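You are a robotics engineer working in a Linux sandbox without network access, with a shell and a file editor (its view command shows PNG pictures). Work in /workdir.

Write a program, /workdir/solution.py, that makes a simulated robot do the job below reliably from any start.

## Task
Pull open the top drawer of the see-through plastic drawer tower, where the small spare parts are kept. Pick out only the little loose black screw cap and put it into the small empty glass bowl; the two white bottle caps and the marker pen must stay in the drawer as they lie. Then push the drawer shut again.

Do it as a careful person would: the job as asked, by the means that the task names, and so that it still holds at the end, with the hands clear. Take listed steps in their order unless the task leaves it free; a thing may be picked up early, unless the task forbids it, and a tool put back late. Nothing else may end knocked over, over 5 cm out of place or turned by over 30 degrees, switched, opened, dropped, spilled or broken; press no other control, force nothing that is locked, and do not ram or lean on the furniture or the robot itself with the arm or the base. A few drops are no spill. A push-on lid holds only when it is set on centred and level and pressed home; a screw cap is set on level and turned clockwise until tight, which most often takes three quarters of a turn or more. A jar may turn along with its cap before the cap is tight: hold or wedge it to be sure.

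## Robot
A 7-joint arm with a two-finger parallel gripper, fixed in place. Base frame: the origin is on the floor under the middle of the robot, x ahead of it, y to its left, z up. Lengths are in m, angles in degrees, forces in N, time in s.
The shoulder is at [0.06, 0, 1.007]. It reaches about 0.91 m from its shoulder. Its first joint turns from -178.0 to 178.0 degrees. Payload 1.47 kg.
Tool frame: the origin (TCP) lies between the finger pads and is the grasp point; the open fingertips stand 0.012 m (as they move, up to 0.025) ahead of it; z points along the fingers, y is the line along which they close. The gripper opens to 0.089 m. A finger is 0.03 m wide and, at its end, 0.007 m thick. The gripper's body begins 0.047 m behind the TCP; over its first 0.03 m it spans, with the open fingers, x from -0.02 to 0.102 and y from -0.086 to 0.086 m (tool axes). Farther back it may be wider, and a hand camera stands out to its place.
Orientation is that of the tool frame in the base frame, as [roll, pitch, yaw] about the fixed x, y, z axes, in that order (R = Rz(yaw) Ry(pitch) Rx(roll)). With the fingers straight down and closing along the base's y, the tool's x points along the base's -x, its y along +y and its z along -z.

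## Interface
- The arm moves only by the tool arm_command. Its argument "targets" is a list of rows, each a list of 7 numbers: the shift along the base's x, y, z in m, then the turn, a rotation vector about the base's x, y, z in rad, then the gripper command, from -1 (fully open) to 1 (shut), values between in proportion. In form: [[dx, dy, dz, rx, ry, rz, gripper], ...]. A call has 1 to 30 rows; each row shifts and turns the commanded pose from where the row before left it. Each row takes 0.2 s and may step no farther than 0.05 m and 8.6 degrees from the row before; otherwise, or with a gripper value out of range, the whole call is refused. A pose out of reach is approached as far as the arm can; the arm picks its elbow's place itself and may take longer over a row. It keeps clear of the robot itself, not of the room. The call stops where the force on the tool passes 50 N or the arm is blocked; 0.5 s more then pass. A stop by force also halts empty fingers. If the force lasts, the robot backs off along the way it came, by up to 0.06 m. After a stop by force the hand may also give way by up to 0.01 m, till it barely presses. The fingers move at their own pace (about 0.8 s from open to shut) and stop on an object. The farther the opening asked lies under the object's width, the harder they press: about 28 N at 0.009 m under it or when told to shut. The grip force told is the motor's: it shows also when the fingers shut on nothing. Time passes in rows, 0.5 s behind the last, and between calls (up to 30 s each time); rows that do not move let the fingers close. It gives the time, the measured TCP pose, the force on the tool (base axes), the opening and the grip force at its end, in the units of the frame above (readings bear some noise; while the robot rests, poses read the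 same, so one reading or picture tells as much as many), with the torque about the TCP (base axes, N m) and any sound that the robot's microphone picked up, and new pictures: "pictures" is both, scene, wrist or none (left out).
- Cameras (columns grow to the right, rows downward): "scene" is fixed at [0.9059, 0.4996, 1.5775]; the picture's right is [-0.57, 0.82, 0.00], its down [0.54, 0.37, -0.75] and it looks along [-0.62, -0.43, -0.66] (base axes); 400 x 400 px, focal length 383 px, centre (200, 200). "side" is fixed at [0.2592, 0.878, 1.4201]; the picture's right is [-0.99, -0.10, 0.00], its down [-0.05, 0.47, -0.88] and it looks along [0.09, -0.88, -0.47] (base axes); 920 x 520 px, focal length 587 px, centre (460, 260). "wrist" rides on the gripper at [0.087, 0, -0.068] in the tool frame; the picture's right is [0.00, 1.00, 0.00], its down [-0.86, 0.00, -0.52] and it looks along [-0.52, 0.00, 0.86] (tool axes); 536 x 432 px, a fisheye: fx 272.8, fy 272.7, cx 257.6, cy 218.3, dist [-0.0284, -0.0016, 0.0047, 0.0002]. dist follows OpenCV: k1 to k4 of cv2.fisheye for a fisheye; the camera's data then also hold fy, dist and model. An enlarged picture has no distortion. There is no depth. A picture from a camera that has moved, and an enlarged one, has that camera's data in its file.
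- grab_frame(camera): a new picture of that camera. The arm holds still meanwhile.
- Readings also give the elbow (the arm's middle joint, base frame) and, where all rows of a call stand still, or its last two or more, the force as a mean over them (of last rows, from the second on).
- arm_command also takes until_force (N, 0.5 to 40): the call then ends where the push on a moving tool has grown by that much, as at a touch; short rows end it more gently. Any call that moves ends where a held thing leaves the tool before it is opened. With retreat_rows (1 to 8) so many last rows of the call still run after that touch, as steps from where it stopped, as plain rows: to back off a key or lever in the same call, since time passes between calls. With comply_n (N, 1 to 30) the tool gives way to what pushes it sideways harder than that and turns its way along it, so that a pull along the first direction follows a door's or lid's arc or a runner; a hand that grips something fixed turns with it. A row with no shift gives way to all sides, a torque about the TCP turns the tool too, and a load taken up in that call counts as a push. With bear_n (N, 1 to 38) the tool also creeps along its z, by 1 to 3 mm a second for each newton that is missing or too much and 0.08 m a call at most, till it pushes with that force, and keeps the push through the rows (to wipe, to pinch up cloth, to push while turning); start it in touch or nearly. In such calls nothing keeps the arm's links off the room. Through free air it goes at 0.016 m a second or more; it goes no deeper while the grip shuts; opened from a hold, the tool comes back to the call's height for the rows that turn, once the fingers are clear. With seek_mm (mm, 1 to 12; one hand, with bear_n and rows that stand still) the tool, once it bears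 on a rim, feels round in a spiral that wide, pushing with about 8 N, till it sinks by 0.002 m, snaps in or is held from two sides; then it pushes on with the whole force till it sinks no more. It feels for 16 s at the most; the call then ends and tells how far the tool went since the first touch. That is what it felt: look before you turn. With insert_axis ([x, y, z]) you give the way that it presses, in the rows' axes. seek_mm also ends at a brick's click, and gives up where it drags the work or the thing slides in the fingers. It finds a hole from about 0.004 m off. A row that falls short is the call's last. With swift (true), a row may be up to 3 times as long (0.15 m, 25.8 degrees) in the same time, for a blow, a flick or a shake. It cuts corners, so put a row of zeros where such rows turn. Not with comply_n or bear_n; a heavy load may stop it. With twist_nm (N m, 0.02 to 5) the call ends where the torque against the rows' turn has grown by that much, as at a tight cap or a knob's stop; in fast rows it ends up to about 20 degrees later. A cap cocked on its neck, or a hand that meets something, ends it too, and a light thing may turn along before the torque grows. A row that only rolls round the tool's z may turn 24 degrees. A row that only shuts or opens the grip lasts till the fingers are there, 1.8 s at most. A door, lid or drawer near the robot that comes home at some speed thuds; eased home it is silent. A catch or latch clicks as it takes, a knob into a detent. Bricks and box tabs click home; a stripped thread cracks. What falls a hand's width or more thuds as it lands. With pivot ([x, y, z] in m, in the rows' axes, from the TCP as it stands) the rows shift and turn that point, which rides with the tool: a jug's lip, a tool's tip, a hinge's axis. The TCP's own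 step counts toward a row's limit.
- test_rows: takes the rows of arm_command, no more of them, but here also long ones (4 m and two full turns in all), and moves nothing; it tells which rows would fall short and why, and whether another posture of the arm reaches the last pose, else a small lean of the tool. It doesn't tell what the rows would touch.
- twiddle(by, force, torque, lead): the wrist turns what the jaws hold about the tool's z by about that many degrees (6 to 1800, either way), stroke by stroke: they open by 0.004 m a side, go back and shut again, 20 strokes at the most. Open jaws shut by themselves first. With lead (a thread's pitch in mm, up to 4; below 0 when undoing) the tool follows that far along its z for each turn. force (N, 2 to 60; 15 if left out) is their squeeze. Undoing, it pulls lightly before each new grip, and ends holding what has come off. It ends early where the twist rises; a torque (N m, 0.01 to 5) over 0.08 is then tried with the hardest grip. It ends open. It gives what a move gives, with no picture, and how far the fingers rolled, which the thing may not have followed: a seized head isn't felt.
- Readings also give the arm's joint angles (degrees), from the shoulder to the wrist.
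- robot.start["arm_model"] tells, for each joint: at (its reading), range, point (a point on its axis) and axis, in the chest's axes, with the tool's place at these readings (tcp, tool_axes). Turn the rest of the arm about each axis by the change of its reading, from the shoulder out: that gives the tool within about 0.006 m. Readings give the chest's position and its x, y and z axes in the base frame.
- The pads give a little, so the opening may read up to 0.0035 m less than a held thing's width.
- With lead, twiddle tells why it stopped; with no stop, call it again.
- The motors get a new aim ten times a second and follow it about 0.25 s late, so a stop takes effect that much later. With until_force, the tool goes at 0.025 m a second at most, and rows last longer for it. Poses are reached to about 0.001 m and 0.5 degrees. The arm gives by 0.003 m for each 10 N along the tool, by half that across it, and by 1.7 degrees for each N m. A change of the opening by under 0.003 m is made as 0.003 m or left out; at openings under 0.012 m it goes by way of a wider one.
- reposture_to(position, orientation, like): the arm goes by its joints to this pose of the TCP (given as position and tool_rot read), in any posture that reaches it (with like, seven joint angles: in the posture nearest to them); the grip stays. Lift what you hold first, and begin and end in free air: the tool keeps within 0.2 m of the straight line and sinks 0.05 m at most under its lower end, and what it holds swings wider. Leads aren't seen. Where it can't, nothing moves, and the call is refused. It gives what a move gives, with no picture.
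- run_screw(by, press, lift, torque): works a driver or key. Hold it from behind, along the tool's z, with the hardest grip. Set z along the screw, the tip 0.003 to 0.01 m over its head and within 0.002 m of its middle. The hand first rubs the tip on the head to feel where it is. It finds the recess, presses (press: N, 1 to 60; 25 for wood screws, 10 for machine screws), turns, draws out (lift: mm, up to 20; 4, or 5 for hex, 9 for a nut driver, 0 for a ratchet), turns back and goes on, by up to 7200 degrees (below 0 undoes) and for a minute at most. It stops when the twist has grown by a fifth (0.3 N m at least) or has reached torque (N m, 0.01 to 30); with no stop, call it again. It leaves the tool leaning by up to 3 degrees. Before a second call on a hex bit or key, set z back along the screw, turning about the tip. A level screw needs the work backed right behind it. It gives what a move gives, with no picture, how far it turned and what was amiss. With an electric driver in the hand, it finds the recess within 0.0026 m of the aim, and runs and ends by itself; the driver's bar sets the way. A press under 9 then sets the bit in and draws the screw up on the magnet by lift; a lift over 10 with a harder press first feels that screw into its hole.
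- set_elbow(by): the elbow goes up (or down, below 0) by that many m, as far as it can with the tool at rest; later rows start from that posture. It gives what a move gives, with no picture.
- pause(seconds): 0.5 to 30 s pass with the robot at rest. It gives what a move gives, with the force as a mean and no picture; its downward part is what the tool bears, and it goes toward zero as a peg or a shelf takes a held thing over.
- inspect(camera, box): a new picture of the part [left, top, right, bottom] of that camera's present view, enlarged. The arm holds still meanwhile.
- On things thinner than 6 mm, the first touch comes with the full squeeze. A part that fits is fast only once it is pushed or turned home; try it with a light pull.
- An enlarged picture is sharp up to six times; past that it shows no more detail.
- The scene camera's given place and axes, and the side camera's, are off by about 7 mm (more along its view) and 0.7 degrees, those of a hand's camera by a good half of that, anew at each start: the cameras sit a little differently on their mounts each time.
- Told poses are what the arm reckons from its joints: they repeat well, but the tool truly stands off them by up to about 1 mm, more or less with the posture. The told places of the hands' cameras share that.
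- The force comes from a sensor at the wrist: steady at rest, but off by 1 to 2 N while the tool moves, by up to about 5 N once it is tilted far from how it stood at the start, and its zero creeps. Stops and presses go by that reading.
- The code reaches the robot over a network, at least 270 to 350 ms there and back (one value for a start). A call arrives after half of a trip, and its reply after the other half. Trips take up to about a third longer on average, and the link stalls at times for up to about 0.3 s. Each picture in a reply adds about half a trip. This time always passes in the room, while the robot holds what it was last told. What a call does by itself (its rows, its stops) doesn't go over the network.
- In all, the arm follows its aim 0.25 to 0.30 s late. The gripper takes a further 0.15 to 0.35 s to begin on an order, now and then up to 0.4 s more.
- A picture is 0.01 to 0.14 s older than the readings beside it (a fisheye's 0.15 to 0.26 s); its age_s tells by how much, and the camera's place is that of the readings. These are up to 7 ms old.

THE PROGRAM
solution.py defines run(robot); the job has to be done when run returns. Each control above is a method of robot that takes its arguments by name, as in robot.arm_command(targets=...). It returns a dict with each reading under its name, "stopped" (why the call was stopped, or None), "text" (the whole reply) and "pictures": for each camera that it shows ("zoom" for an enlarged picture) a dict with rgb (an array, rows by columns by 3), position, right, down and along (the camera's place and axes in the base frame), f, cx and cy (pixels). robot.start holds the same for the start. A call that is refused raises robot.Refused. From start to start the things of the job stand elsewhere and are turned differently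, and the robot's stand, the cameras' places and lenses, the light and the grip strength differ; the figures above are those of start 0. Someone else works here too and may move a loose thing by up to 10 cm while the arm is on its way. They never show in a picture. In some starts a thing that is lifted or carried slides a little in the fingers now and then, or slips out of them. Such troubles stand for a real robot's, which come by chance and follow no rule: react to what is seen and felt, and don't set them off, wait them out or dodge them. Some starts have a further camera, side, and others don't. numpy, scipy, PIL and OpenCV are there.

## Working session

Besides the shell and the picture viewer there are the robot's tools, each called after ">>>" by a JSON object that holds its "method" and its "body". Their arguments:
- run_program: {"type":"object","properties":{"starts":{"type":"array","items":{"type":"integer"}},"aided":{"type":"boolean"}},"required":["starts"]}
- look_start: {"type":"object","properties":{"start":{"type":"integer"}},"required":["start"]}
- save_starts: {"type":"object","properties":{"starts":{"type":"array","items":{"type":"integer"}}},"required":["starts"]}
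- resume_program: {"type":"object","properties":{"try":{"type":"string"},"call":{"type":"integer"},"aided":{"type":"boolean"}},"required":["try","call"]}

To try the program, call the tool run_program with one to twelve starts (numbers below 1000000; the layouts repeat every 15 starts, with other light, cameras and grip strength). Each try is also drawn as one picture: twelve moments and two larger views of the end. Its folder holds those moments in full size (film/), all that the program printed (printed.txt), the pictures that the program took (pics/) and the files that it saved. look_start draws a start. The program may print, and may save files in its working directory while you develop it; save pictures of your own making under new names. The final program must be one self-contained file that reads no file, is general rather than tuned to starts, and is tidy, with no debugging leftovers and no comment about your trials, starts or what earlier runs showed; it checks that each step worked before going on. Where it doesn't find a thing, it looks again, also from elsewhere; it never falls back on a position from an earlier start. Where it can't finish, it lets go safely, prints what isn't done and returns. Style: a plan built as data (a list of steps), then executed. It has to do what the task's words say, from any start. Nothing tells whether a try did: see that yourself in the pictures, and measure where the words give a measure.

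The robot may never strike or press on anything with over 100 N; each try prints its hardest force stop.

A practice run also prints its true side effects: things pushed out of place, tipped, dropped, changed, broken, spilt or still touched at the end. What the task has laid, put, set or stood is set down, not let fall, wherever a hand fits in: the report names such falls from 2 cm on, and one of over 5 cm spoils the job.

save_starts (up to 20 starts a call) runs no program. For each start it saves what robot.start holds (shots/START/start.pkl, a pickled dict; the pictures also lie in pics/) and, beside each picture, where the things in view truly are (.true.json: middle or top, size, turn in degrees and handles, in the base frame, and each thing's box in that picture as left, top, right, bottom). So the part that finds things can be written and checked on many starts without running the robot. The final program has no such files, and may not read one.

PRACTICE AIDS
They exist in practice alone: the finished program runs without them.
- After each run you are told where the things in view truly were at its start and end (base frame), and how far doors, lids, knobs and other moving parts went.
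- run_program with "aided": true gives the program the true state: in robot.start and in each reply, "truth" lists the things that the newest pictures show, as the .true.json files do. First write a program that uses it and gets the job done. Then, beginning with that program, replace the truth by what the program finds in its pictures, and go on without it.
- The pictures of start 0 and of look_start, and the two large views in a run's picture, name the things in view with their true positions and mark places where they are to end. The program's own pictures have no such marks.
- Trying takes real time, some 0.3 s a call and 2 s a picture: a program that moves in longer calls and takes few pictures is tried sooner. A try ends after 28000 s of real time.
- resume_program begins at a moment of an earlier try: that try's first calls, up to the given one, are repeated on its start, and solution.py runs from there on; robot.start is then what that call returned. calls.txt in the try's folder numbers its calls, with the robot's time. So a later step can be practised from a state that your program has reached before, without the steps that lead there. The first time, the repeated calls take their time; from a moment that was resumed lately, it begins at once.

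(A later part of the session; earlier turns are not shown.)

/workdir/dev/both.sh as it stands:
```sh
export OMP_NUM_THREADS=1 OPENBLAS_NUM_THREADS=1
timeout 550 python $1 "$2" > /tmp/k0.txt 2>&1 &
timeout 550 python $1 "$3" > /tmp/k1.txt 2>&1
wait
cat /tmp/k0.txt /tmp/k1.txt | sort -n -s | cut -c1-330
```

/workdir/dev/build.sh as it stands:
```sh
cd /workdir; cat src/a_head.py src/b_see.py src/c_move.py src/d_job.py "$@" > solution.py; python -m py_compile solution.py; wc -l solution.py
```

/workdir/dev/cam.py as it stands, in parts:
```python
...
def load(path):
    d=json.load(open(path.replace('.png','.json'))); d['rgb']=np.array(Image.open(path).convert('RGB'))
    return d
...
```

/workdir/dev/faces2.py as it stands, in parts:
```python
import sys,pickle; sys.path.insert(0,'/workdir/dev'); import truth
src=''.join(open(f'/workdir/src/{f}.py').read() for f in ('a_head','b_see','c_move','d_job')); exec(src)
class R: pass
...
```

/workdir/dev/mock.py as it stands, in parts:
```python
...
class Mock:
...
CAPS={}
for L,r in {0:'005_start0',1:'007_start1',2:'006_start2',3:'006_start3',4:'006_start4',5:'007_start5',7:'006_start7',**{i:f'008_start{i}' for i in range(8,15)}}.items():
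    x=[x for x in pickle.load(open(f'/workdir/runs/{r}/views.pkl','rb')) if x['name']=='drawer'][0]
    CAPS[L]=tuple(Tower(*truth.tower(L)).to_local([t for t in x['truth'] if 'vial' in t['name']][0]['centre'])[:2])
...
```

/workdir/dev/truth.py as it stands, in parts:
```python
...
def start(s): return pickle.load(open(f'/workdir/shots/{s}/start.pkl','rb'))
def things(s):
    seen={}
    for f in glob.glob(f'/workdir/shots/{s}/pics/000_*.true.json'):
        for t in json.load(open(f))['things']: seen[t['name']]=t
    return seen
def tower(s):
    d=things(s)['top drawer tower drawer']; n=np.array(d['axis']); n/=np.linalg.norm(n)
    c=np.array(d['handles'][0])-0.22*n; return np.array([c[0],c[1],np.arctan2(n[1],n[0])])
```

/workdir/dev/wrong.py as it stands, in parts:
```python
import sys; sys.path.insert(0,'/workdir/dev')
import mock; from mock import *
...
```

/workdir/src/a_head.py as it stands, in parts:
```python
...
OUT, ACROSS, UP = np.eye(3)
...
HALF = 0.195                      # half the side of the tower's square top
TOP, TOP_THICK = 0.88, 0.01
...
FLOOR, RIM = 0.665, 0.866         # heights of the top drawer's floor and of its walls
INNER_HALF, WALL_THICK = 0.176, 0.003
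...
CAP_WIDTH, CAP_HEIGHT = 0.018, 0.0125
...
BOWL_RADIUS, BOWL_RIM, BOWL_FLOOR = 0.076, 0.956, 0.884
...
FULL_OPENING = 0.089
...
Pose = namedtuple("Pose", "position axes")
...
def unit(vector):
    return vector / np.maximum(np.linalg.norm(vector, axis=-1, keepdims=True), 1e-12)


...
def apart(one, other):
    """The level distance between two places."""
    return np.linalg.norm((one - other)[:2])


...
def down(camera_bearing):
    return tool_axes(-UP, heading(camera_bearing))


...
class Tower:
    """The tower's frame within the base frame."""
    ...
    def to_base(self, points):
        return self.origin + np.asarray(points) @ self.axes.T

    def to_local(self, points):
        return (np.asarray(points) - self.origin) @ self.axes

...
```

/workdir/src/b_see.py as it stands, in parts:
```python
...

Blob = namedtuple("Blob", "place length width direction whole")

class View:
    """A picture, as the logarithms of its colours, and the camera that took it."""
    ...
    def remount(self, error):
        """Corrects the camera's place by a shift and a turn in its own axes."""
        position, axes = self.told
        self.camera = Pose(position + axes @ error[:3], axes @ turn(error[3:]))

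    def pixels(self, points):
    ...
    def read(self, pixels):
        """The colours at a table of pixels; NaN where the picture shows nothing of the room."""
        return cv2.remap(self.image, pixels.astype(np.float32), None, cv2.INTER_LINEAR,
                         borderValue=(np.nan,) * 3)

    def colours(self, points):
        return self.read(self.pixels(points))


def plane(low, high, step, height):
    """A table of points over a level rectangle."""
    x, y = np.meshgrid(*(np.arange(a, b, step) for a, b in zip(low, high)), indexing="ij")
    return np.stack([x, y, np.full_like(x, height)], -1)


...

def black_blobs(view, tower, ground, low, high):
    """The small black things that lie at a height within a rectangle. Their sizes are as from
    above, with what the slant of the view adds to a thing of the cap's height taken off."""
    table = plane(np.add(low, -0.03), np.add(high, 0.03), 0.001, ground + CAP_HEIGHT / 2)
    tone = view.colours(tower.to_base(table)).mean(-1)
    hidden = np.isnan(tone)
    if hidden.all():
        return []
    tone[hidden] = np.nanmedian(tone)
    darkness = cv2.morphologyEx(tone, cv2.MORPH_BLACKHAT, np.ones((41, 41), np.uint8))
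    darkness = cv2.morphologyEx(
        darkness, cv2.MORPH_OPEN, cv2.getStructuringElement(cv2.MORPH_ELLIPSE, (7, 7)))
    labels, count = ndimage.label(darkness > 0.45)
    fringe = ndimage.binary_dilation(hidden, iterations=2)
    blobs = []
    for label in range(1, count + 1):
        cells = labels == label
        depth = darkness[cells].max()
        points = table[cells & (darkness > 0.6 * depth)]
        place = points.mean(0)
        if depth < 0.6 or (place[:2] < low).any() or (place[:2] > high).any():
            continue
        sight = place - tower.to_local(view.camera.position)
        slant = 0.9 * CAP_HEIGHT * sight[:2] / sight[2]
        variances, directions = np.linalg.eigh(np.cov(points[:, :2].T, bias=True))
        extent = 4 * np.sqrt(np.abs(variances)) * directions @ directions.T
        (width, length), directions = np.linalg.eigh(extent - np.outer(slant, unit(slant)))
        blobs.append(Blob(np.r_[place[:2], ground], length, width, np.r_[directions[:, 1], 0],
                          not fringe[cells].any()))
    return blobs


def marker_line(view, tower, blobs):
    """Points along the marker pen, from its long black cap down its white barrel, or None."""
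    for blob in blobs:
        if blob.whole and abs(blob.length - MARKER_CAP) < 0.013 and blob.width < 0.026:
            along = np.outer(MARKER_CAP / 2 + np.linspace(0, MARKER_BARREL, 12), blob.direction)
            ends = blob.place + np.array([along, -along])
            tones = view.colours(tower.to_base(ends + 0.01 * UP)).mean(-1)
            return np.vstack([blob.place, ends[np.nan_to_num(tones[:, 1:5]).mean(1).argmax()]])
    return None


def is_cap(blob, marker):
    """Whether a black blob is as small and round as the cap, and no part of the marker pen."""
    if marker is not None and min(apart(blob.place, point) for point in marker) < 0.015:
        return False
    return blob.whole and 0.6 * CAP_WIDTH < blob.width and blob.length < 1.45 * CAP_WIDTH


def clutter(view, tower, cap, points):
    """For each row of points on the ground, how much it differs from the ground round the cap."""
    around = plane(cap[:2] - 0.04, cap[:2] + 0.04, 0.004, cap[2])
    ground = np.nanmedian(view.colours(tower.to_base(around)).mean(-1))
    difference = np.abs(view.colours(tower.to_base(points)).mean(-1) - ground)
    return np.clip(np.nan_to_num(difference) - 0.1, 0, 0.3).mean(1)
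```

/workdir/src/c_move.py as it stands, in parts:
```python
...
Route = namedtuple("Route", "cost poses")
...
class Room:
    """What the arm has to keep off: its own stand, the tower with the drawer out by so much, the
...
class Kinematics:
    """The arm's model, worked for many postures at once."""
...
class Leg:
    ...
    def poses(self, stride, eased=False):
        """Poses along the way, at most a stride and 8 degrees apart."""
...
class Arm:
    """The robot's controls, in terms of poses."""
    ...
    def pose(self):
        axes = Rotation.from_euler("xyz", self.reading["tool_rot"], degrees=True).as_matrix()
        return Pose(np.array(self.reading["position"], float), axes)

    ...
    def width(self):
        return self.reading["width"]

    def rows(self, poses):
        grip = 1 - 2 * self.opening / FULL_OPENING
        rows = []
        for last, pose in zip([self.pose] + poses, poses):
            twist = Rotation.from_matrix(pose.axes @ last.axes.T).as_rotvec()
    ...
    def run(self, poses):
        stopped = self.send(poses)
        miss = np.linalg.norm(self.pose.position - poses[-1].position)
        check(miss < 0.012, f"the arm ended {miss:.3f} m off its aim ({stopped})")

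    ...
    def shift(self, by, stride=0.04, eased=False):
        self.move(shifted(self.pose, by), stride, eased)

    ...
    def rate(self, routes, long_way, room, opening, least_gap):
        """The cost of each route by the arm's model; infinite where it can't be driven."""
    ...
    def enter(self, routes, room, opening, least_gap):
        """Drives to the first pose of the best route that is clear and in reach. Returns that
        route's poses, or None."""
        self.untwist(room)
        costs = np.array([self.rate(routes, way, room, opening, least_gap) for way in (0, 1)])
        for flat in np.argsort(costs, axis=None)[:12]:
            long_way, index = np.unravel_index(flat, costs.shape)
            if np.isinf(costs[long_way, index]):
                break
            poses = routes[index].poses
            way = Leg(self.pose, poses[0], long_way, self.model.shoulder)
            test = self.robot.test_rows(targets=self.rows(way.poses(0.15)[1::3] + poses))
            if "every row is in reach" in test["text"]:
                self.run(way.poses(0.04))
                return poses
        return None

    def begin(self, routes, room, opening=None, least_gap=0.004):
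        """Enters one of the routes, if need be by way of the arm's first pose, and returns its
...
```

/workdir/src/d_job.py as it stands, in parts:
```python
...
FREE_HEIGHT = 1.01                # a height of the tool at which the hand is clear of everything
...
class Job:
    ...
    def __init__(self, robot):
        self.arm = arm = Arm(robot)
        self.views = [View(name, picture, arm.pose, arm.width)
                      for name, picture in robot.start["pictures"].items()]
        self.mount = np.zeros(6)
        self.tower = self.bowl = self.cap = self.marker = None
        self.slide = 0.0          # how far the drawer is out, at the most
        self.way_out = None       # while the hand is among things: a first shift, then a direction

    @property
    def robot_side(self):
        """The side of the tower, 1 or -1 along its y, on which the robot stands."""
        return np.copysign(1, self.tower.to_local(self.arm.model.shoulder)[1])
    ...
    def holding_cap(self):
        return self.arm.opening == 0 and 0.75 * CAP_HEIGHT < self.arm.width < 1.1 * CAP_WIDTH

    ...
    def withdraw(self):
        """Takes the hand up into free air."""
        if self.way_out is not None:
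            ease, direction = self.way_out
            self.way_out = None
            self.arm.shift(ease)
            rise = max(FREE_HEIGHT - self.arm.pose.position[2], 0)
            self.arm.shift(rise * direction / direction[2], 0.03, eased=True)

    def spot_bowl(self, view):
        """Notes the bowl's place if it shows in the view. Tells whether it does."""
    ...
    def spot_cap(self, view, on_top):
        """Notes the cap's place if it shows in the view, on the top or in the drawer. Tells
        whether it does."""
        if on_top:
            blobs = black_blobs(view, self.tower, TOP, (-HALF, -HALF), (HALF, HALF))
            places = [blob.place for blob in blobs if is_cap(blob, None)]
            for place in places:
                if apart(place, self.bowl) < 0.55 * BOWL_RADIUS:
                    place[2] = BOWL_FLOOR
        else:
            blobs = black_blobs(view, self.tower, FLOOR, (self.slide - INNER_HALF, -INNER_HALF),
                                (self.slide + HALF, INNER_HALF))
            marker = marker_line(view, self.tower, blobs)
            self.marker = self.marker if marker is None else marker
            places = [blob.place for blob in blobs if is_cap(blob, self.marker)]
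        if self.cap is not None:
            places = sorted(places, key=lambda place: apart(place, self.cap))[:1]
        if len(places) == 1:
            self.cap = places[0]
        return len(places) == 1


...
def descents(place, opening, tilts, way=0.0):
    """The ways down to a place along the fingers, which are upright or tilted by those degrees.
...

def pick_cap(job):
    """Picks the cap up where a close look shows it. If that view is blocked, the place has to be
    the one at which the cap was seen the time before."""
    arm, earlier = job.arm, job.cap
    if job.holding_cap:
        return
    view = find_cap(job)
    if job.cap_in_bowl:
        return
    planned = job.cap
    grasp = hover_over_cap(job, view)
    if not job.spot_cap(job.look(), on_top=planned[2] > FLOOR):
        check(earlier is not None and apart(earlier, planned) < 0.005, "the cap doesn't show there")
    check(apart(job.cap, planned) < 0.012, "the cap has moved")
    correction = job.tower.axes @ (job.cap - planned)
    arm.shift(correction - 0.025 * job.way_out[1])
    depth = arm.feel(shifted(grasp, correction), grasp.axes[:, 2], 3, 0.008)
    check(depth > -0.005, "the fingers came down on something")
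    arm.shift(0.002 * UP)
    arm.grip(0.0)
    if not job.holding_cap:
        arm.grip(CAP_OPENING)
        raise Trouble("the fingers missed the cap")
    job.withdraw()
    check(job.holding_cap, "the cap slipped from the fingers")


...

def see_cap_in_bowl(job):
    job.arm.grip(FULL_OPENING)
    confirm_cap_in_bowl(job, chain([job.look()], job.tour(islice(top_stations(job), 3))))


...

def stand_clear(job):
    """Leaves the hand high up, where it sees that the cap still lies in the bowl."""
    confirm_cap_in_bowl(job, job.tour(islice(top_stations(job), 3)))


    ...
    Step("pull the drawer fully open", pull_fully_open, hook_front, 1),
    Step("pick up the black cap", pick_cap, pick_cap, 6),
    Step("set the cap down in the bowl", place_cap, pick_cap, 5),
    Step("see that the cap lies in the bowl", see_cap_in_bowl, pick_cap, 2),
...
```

View /tmp/m1.png

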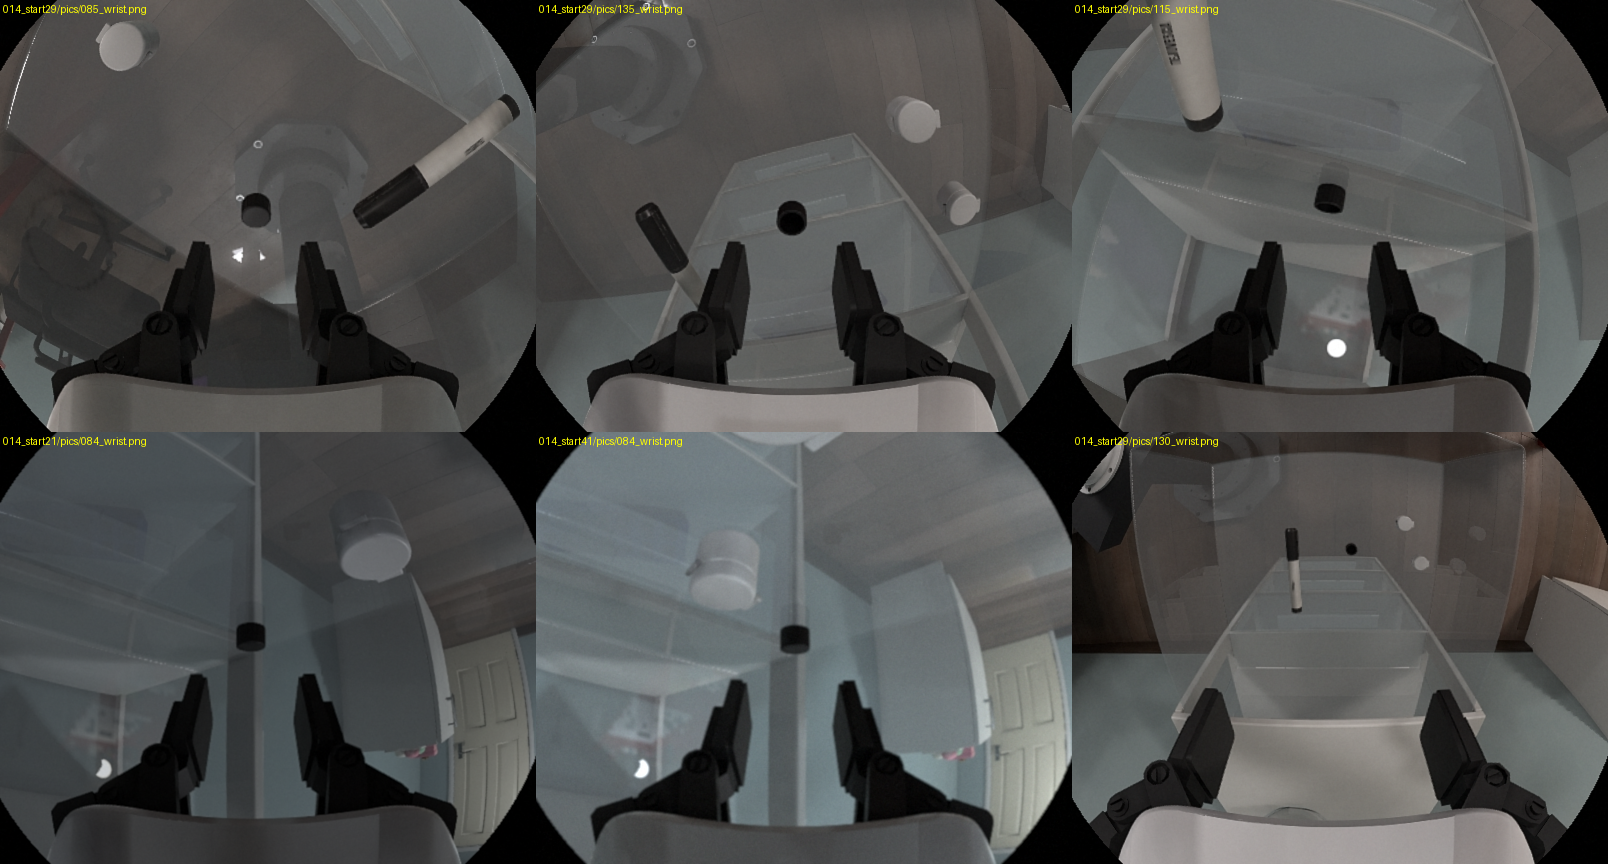

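```bash
cd /workdir; python - <<'E'
p='/workdir/src/b_see.py'; s=open(p).read()
a=s.index('def black_blobs('); b=s.index('def marker_line(')
s=s[:a]+'''def black_blobs(view, tower, ground, low, high):
    """The small black things that lie at a height within a rectangle, each outlined at several
    shades. Their sizes are as from above, less what a slanting view adds to a thing like the cap."""
    table = plane(np.add(low, -0.03), np.add(high, 0.03), 0.001, ground + CAP_HEIGHT / 2)
    tone = view.colours(tower.to_base(table)).mean(-1)
    hidden = np.isnan(tone)
    if hidden.all():
        return []
    tone[hidden] = np.nanmedian(tone)
    darkness = cv2.morphologyEx(tone, cv2.MORPH_BLACKHAT, np.ones((41, 41), np.uint8))
    darkness = cv2.morphologyEx(
        darkness, cv2.MORPH_OPEN, cv2.getStructuringElement(cv2.MORPH_ELLIPSE, (7, 7)))
    fringe = ndimage.binary_dilation(hidden, iterations=2)
    blobs = []
    for shade in (0.3, 0.45, 0.6):
        labels, _ = ndimage.label(darkness > shade)
        for label in np.unique(labels[darkness > 0.6]):
            cells = labels == label
            place = table[cells].mean(0)
            if fringe[cells].any() or (place[:2] < low).any() or (place[:2] > high).any():
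                continue
            sight = place - tower.to_local(view.camera.position)
            slant = 0.9 * CAP_HEIGHT * sight[:2] / sight[2]
            variances, directions = np.linalg.eigh(np.cov(table[cells][:, :2].T, bias=True))
            extent = 4 * np.sqrt(np.abs(variances)) * directions @ directions.T
            (width, length), directions = np.linalg.eigh(extent - np.outer(slant, unit(slant)))
            blobs.append(Blob(np.r_[place[:2], ground], length, width, np.r_[directions[:, 1], 0]))
    return blobs


'''+s[b:]
s=s.replace('"place length width direction whole"','"place length width direction"')
s=s.replace("if blob.whole and abs(blob.length","if abs(blob.length")
a=s.index('def is_cap('); b=s.index('def clutter(')
s=s[:a]+'''def cap_places(blobs, marker):
    """The places of the black things that are as small and round as the cap, and no part of the
    marker pen."""
    places = []
    for blob in sorted(blobs, key=lambda b: abs(b.width - CAP_WIDTH) + abs(b.length - CAP_WIDTH)):
        taken = chain(places, [] if marker is None else marker)
        if (0.6 * CAP_WIDTH < blob.width and blob.length < 1.45 * CAP_WIDTH
                and all(apart(blob.place, place) > 0.015 for place in taken)):
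            places.append(blob.place)
    return places


'''+s[b:]
open(p,'w').write(s)
p='/workdir/src/d_job.py'; s=open(p).read()
s=s.replace("places = [blob.place for blob in blobs if is_cap(blob, None)]","places = cap_places(blobs, None)")
s=s.replace("places = [blob.place for blob in blobs if is_cap(blob, self.marker)]","places = cap_places(blobs, self.marker)")
open(p,'w').write(s)
E
cat > dev/blobs.py <<'E'
import sys,pickle,glob; sys.path.insert(0,'/workdir/dev')
import numpy as np
src=''.join(open(f'/workdir/src/{f}.py').read() for f in ('a_head','b_see','c_move','d_job')); exec(src)
np.set_printoptions(precision=3,suppress=True,linewidth=200)
for r in sorted(sum([glob.glob(f'/workdir/runs/{g}') for g in sys.argv[1].split(',')],[])):
    try: V=pickle.load(open(r+'/views.pkl','rb'))
    except Exception: continue
    out=[]; n=0; M=None
    for x in V:
        if x['step'] not in ('pick_cap','see_cap_in_bowl','stand_clear'): continue
        n+=1
        if n>(14 if '014' in r else 6): break
        v=View('wrist',x['picture'],Pose(*x['tool']),x['width']); v.remount(x['mount']); T=Tower(*x['tower']); p=T.to_local(x['tool'][0])
        top=x['step']!='pick_cap' or (p[2]>.88 and abs(p[2]-1.01)>.004)
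        B=black_blobs(v,T,TOP,(-HALF,-HALF),(HALF,HALF)) if top else black_blobs(v,T,FLOOR,(x['slide']-INNER_HALF,-INNER_HALF),(x['slide']+HALF,INNER_HALF))
        m=None if top else marker_line(v,T,B)
        M=M if m is None else m
        P=cap_places(B,None if top else M)
        sz=lambda p:[f'{b.width*1000:.0f}x{b.length*1000:.0f}' for b in B if b.place is p][0]
        out.append(('T' if top else 'D')+('' if m is None else 'm' if m[-1,0]<m[0,0] else 'M!')+' '+' '.join(f"({p[0]*1000:.0f},{p[1]*1000:.0f}){sz(p)}" for p in P))
    print(r.split('/')[-1].replace('start',''),'|'.join(out))
E
bash dev/both.sh dev/blobs.py "011_*,012_*,014_start[12]*" "013_*,014_start[34]*"
```

```text
011_20 Dm (267,0)18x19|Dm (267,0)18x18|T (87,-28)18x19|T (85,-30)18x18
011_27 Dm (377,1)18x18|D (377,1)18x19|T (-89,-84)18x19|T (-89,-83)18x19
011_6 Dm (309,-32)19x19|Dm (310,-32)18x18|T (79,60)18x18|T (80,58)18x18
012_60 Dm (348,-0)18x18|Dm (349,-0)18x19|T (46,-2)18x19|T (47,-4)18x19
012_61 Dm (365,1)18x19|DM! (363,0)18x18|T (-13,-65)17x18|T (-16,-68)17x19
012_62 Dm (310,39)17x18|Dm (309,39)17x18|T (42,120)18x19|T (42,120)18x18
012_63 Dm (310,-49)18x19|Dm (309,-48)18x18|T (45,87)17x18|T (45,86)17x18
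012_64 Dm (247,-0)18x19|Dm (248,-2)18x18|T (-38,-75)19x19|T (-36,-73)18x19
012_65 Dm (265,0)18x19|Dm (265,0)18x18|T (74,20)17x18|T (71,18)18x18
012_67 Dm (311,-48)18x19|Dm (310,-47)18x18|T (86,-108)17x18|T (83,-112)18x19
012_68 Dm (278,1)18x19|D (278,1)18x18|T (-38,-77)17x18|T (-41,-78)18x18
012_69 Dm (305,48)17x18|Dm (305,47)18x18|T (22,-101)18x19|T (23,-102)18x18
012_70 Dm (312,-68)17x18|Dm (311,-68)18x18|T (92,-116)18x19|T (90,-118)18x18
012_71 Dm (253,-0)17x18|Dm (252,-0)18x18|T (-12,83)18x18|T (-11,83)18x19
012_73 Dm (261,0)18x18|Dm (261,1)18x19|T (-72,-99)19x19|T (-70,-100)18x19
013_15 Dm (347,-0)18x18|Dm (348,-1)18x18|Dm (347,-1)18x18|Dm (347,-2)18x18|T (45,-6)18x18|T (46,-8)18x19
013_16 Dm (361,0)17x18|Dm (362,1)18x18|Dm (360,0)18x18|Dm (361,0)18x18|T (-17,-64)17x18|T (-19,-66)17x18
013_17 Dm (311,39)18x19|Dm (311,39)18x19|Dm |T (-66,27)17x18|Dm |T (-66,25)16x23
013_18 Dm (309,-50)17x18|Dm (308,-50)18x18|Dm |T (41,89)18x19|T (41,89)18x18|T (41,90)18x18
013_19 Dm (249,1)18x19|Dm (249,1)18x18|Dm (169,0)17x18|D (169,0)19x21 (269,-65)14x20|Dm (168,1)17x18|D (168,0)19x21 (268,-65)14x20
013_21 Dm (311,-32)19x19|Dm (312,-32)18x18|Dm (232,-146)17x18|D (232,-143)19x20|Dm (231,-146)17x18|D (232,-142)19x19
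013_22 Dm (311,-48)17x18|Dm (311,-49)18x19|Dm |T (31,-22)16x18|T |Dm 
013_23 Dm (276,1)17x18|Dm (276,0)18x19|T (-51,-84)18x19|T (-53,-85)17x18
013_24 
013_25 Dm (311,-68)17x18|Dm (310,-68)18x18|T (94,-118)17x18|T (91,-119)18x18
013_26 Dm (252,0)18x19|Dm (251,-0)18x18
013_29 Dm (310,-73)17x18|Dm (310,-73)18x19|Dm (477,12)18x18|Dm (476,12)18x18|Dm (476,12)18x18|Dm (476,12)18x18
014_19 Dm (249,0)17x18|Dm (249,0)18x18|Dm (168,-1)17x18|D (169,-2)19x21 (269,-65)14x19|T (-25,-74)16x19|T (-22,-74)18x18
014_21 Dm (311,-32)18x19|Dm (311,-31)18x18|Dm (235,-141)17x18|D (236,-139)19x20|Dm (235,-142)17x18|D (237,-139)18x20|T (96,50)17x18|T (96,48)18x18
014_22 Dm (311,-48)17x18|Dm (311,-48)18x18|Dm |T (30,-25)17x18|T |Dm |T (30,-25)18x19|T |T (87,-107)17x18|T (84,-109)18x19
014_24 Dm (307,49)17x18|Dm (305,47)18x18|T (26,-104)18x18|T (25,-104)18x19
014_27 DM! (376,0)18x18|D (376,0)18x19|T (-88,-84)18x19|T (-88,-84)18x19
014_29 Dm (310,-73)18x18|Dm (310,-72)18x18|Dm (421,0)18x18|Dm (419,0)18x18|Dm (421,-0)18x18|Dm (420,0)18x19|Dm (182,-17)18x18|D (183,-18)19x21|Dm (344,-34)18x18|DM! (344,-35)18x18|Dm (344,-35)18x18|DM! (344,-35)18x18|T (-46,56)18x19|T (-45,55)18x19
014_32 Dm (308,38)18x19|Dm (308,38)17x18|Dm |T |Dm |Dm |Dm |Dm |Dm |T |T (9,4)17x19|T (9,3)18x18|T (98,82)18x18|T (94,80)18x18
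014_35 Dm (265,-1)17x19|Dm (264,-1)18x18|Dm (176,-1)18x19|D (174,-2)19x20|T (79,-33)17x22|T (77,-35)18x21
014_38 Dm (278,0)18x19|Dm (277,1)18x19|Dm |T (21,36)18x18|T (20,36)18x19|T (-40,-79)18x19|T (-42,-80)18x19
014_41 Dm (250,1)19x19|DM! (249,-0)18x18|Dm (234,-140)18x19|D (236,-143)19x21|Dm (234,-141)18x19|D (238,-139)18x19|T (-4,71)17x18|T (-4,72)18x18
014_43 Dm (261,-0)18x19|Dm (261,-0)18x18|T (-67,-97)11x21|T (-61,-95)18x18|T (-62,-96)18x18
014_48 Dm (310,-48)18x19|Dm (310,-48)18x18|T (44,88)18x18 (66,195)12x23|T (44,87)17x19
```

```bash
cd /workdir; cat > /tmp/mk.py <<'E'
import sys,pickle,glob; sys.path.insert(0,'/workdir/dev')
src=''.join(open(f'/workdir/src/{f}.py').read() for f in ('a_head','b_see','c_move','d_job')); exec(src)
np.set_printoptions(precision=3,suppress=True,linewidth=200)
ims=[]
for r,k in (('014_start27',0),('012_start61',1),('014_start41',1),('014_start19',3),('014_start48',2),('014_start43',2)):
    x=[x for x in pickle.load(open(f'/workdir/runs/{r}/views.pkl','rb')) if x['step'] in ('pick_cap','see_cap_in_bowl')][k]
    v=View('wrist',x['picture'],Pose(*x['tool']),x['width']); v.remount(x['mount']); T=Tower(*x['tower'])
    top=x['step']!='pick_cap'
    B=black_blobs(v,T,TOP,(-HALF,-HALF),(HALF,HALF)) if top else black_blobs(v,T,FLOOR,(x['slide']-INNER_HALF,-INNER_HALF),(x['slide']+HALF,INNER_HALF))
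    print(r,[f'{b.place[:2]} {b.width*1000:.0f}x{b.length*1000:.0f}' for b in B])
    im=x['picture']['rgb'].copy(); m=None if top else marker_line(v,T,B)
    if m is not None:
        for p in v.pixels(T.to_base(m+0.01*UP)): cv2.circle(im,tuple(int(a) for a in p),1,(255,0,0),-1)
    for p in cap_places(B,None): cv2.circle(im,tuple(int(a) for a in v.pixels(T.to_base(p+.006*UP))),16,(0,255,0),1)
    ims.append(im)
cv2.imwrite('/tmp/m1.png',np.vstack([np.hstack(ims[:3]),np.hstack(ims[3:])])[...,::-1])
E
python /tmp/mk.py
```

```text
014_start27 ['[0.309 0.11 ] 25x55', '[0.376 0.   ] 18x18', '[0.419 0.122] 20x55', '[0.309 0.12 ] 9x17', '[0.376 0.   ] 16x17', '[0.419 0.122] 19x54', '[0.309 0.121] 6x14', '[0.376 0.   ] 15x16', '[0.419 0.122] 18x52']
012_start61 ['[0.363 0.001] 19x19', '[0.405 0.126] 20x58', '[0.363 0.   ] 18x19', '[0.405 0.125] 18x57', '[0.363 0.   ] 18x18', '[0.405 0.125] 17x57']
014_start41 ['[ 0.249 -0.   ] 19x19', '[ 0.249 -0.   ] 18x18', '[0.291 0.125] 18x54', '[ 0.249 -0.   ] 18x18', '[0.29  0.125] 16x51']
014_start19 ['[ 0.169 -0.002] 20x24', '[0.171 0.131] 5x17', '[ 0.269 -0.066] 15x22', '[ 0.169 -0.002] 19x22', '[0.171 0.131] 3x14', '[ 0.269 -0.065] 14x19', '[ 0.169 -0.002] 19x21', '[0.168 0.134] -8x10', '[ 0.267 -0.064] 10x15']
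014_start48 ['[0.045 0.088] 20x21', '[0.067 0.195] 14x26', '[0.045 0.088] 19x19', '[0.066 0.195] 12x23', '[0.044 0.088] 18x18', '[0.067 0.195] 11x22']
014_start43 ['[-0.067 -0.097] 11x21', '[-0.067 -0.097] 10x20', '[-0.067 -0.097] 9x19']
```

View /tmp/m1.png

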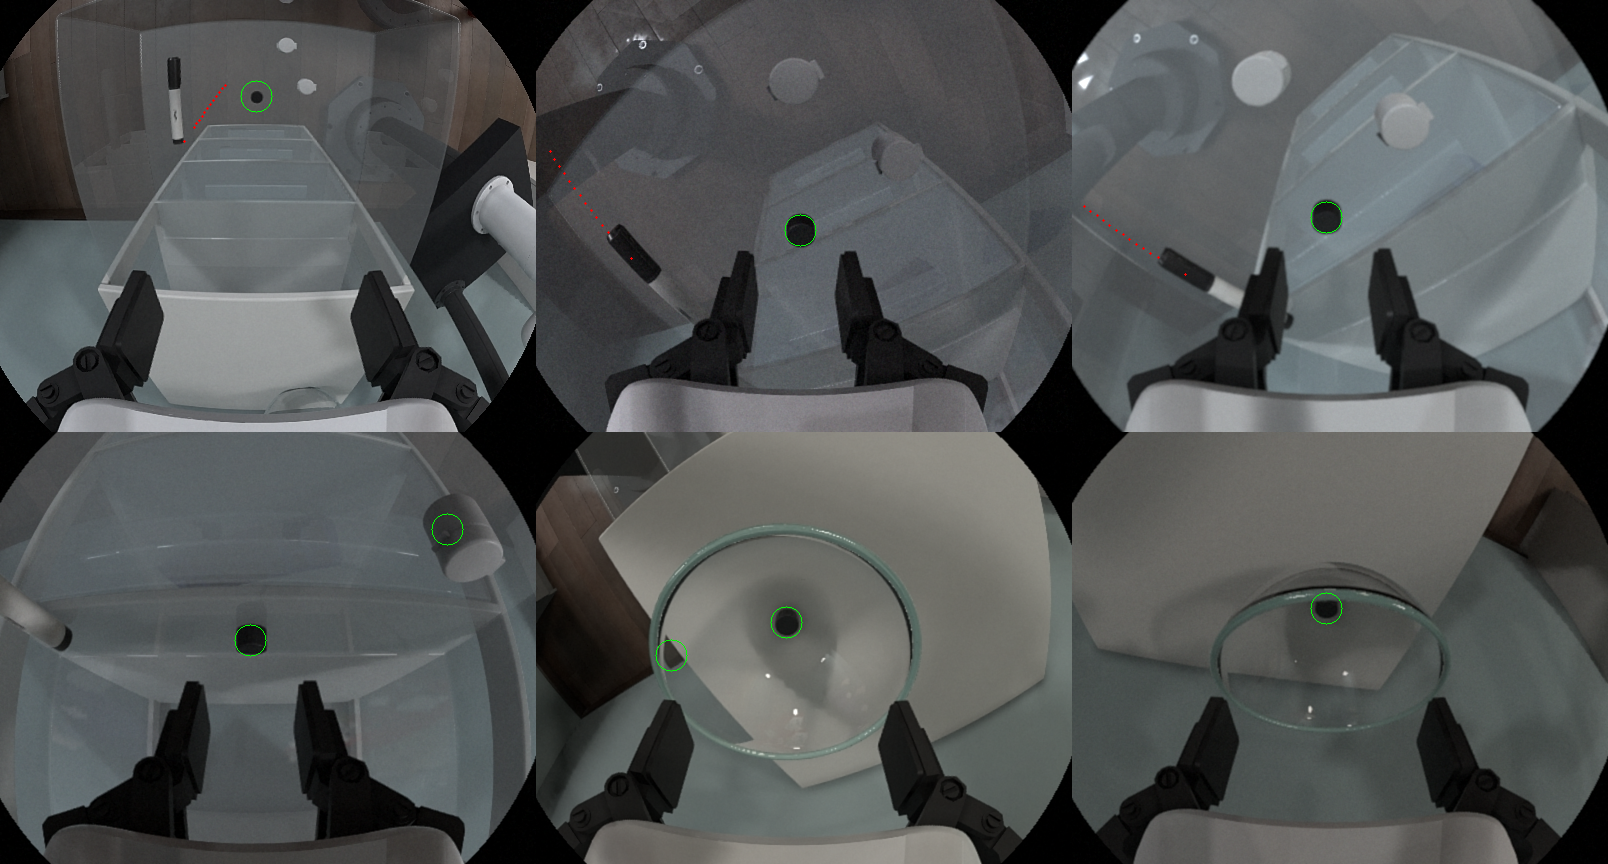

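```bash
cd /workdir; python - <<'E'
p='/workdir/src/b_see.py'; s=open(p).read()
s=s.replace("for shade in (0.3, 0.45, 0.6):","for shade in (0.6, 0.45, 0.3):")
s=s.replace('''            tones = view.colours(tower.to_base(ends + 0.01 * UP)).mean(-1)
            return np.vstack([blob.place, ends[np.nan_to_num(tones[:, 1:5]).mean(1).argmax()]])
''','''            tones = view.colours(tower.to_base(ends[:, 1:5] + 0.01 * UP)).mean((1, 2))
            if np.isfinite(tones).all():
                return np.vstack([blob.place, ends[tones.argmax()]])
''')
s=s.replace("0.6 * CAP_WIDTH < blob.width","0.72 * CAP_WIDTH < blob.width")
s=s.replace('''each outlined at several
    shades. Their sizes are as from above, less what a slanting view adds to a thing like the cap."""''','''each outlined at several
    shades. Their sizes are as from above, less what the slant of the view adds to a cap."""''')
open(p,'w').write(s)
p='/workdir/src/c_move.py'; s=open(p).read()
s=s.replace('''                self.run(way.poses(0.04))
''','''                self.run(way.poses(0.02, eased=True) if self.laden else way.poses(0.04))
''')
s=s.replace('''        return self.reading["width"]
''','''        return self.reading["width"]

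    @property
    def laden(self):
        return self.opening == 0 and self.width > 0.005
''')
open(p,'w').write(s)
p='/workdir/src/d_job.py'; s=open(p).read()
s=s.replace('''            self.way_out = None
            self.arm.shift(ease)
            rise = max(FREE_HEIGHT - self.arm.pose.position[2], 0)
            self.arm.shift(rise * direction / direction[2], 0.03, eased=True)
''','''            self.arm.shift(ease)
            rise = max(FREE_HEIGHT - self.arm.pose.position[2], 0)
            self.arm.shift(rise * direction / direction[2], 0.03, eased=True)
            self.way_out = None
''')
s=s.replace("return self.arm.opening == 0 and 0.75 * CAP_HEIGHT <","return self.arm.laden and 0.75 * CAP_HEIGHT <")
s=s.replace("pick_cap, pick_cap, 6)","pick_cap, pick_cap, 8)").replace("place_cap, pick_cap, 5)","place_cap, pick_cap, 8)")
open(p,'w').write(s)
E
bash dev/both.sh dev/blobs.py "011_*,012_*,014_start[12]*" "013_*,014_start[34]*" | sed 's/([-0-9,]*)//g' | grep -E 'M!|^014_(27|29|43|48|35|19)|D \||T \|'
cat > /tmp/f.py <<'E'
import sys; sys.path.insert(0,'/workdir/dev')
from mock import *
for s in eval(sys.argv[1]):
  T=Tower(*truth.tower(s)); st=truth.start(s); k=Kinematics(st)
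  b=T.to_local([v for k,v in truth.things(s%15).items() if 'glass bowl' in k][0]['centre']); b[2]=BOWL_FLOOR
  R=Mock(st); arm=Arm(R); room=Room(T,.304,b,True); arm.opening=FULL_OPENING
  arm.begin([Route(0,T.poses([(.33,0,1.01)],down(a))) for a in (-.5,0,.5)],room)
  d=unit((np.r_[CAPS[s%15],0]-b)*(1,1,0))
  for opening in (.04,.03):
    line=[]
    for r in (.045,.055,.065,.075,.085,.095,.11):
        c=b+r*d; c[2]=TOP; D=list(descents(c,opening,[10,20,30,40,50]))
        routes=[Route(cost,T.poses([h,l-.05*a[:,2],l],a)) for cost,a,h,l in D]
        cost=arm.rate(routes,0,room,opening,.002); t=[np.degrees(np.arccos(-D[i][1][2,2])) for i in np.where(np.isfinite(cost))[0]]
        line.append(f'{r}:{len(t)}/{min(t,default=0):.0f}')
    print(s,opening,*line,flush=True)
E
bash dev/both.sh /tmp/f.py "[0,4,8,12]" "[1,5,13]"
```

```text
013_22 Dm 17x18|Dm 18x19|Dm |T 16x18|T |Dm 
014_19 Dm 17x18|D 18x18|Dm 17x18|D 19x21 14x19|T 16x19|T 18x18
014_22 Dm 17x18|Dm 18x18|Dm |T 17x18|T |Dm |T 18x19|T |T 17x18|T 18x19
014_27 Dm 18x18|D 18x19|T 18x19|T 18x19
014_29 Dm 18x18|Dm 18x18|Dm 18x18|D 18x18|Dm 18x18|D 18x19|Dm 18x18|D 19x21|Dm 18x18|D 18x18|Dm 18x18|D 18x18|T 18x19|T 18x19
014_32 Dm 18x19|Dm 17x18|Dm |T |Dm |Dm |Dm |Dm |Dm |T |T 17x19|T 18x18|T 18x18|T 18x18
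014_35 Dm 17x19|Dm 18x18|Dm 18x19|D 19x20|T 17x22|T 18x21
014_43 Dm 18x19|Dm 18x18|T |T 18x18|T 18x18
014_48 Dm 18x19|Dm 18x18|T 18x18 14x26|T 17x19
0 0.04 0.045:0/0 0.055:3/20 0.065:0/0 0.075:2/40 0.085:20/20 0.095:115/10 0.11:255/0
0 0.03 0.045:0/0 0.055:0/0 0.065:0/0 0.075:1/50 0.085:25/20 0.095:157/10 0.11:274/0
1 0.04 0.045:0/0 0.055:3/20 0.065:0/0 0.075:0/0 0.085:13/20 0.095:72/10 0.11:188/0
1 0.03 0.045:0/0 0.055:0/0 0.065:0/0 0.075:0/0 0.085:16/20 0.095:91/10 0.11:205/0
4 0.04 0.045:0/0 0.055:4/20 0.065:0/0 0.075:0/0 0.085:12/20 0.095:87/10 0.11:162/0
4 0.03 0.045:0/0 0.055:0/0 0.065:0/0 0.075:0/0 0.085:15/20 0.095:110/10 0.11:181/0
5 0.04 0.045:0/0 0.055:3/20 0.065:0/0 0.075:0/0 0.085:26/20 0.095:117/10 0.11:214/10
5 0.03 0.045:0/0 0.055:0/0 0.065:0/0 0.075:0/0 0.085:34/20 0.095:140/10 0.11:224/10
8 0.04 0.045:0/0 0.055:3/20 0.065:0/0 0.075:0/0 0.085:21/20 0.095:119/10 0.11:226/0
8 0.03 0.045:0/0 0.055:0/0 0.065:0/0 0.075:0/0 0.085:23/20 0.095:140/10 0.11:244/0
12 0.04 0.045:0/0 0.055:4/20 0.065:0/0 0.075:0/0 0.085:27/20 0.095:112/10 0.11:231/0
12 0.03 0.045:0/0 0.055:0/0 0.065:0/0 0.075:0/0 0.085:29/20 0.095:136/10 0.11:249/0
13 0.04 0.045:0/0 0.055:3/20 0.065:0/0 0.075:0/0 0.085:14/20 0.095:81/10 0.11:193/0
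13 0.03 0.045:0/0 0.055:0/0 0.065:0/0 0.075:0/0 0.085:16/20 0.095:108/10 0.11:208/0
```

```bash
cd /workdir; bash dev/build.sh dev/trace.py
```

```text
1176 solution.py
```

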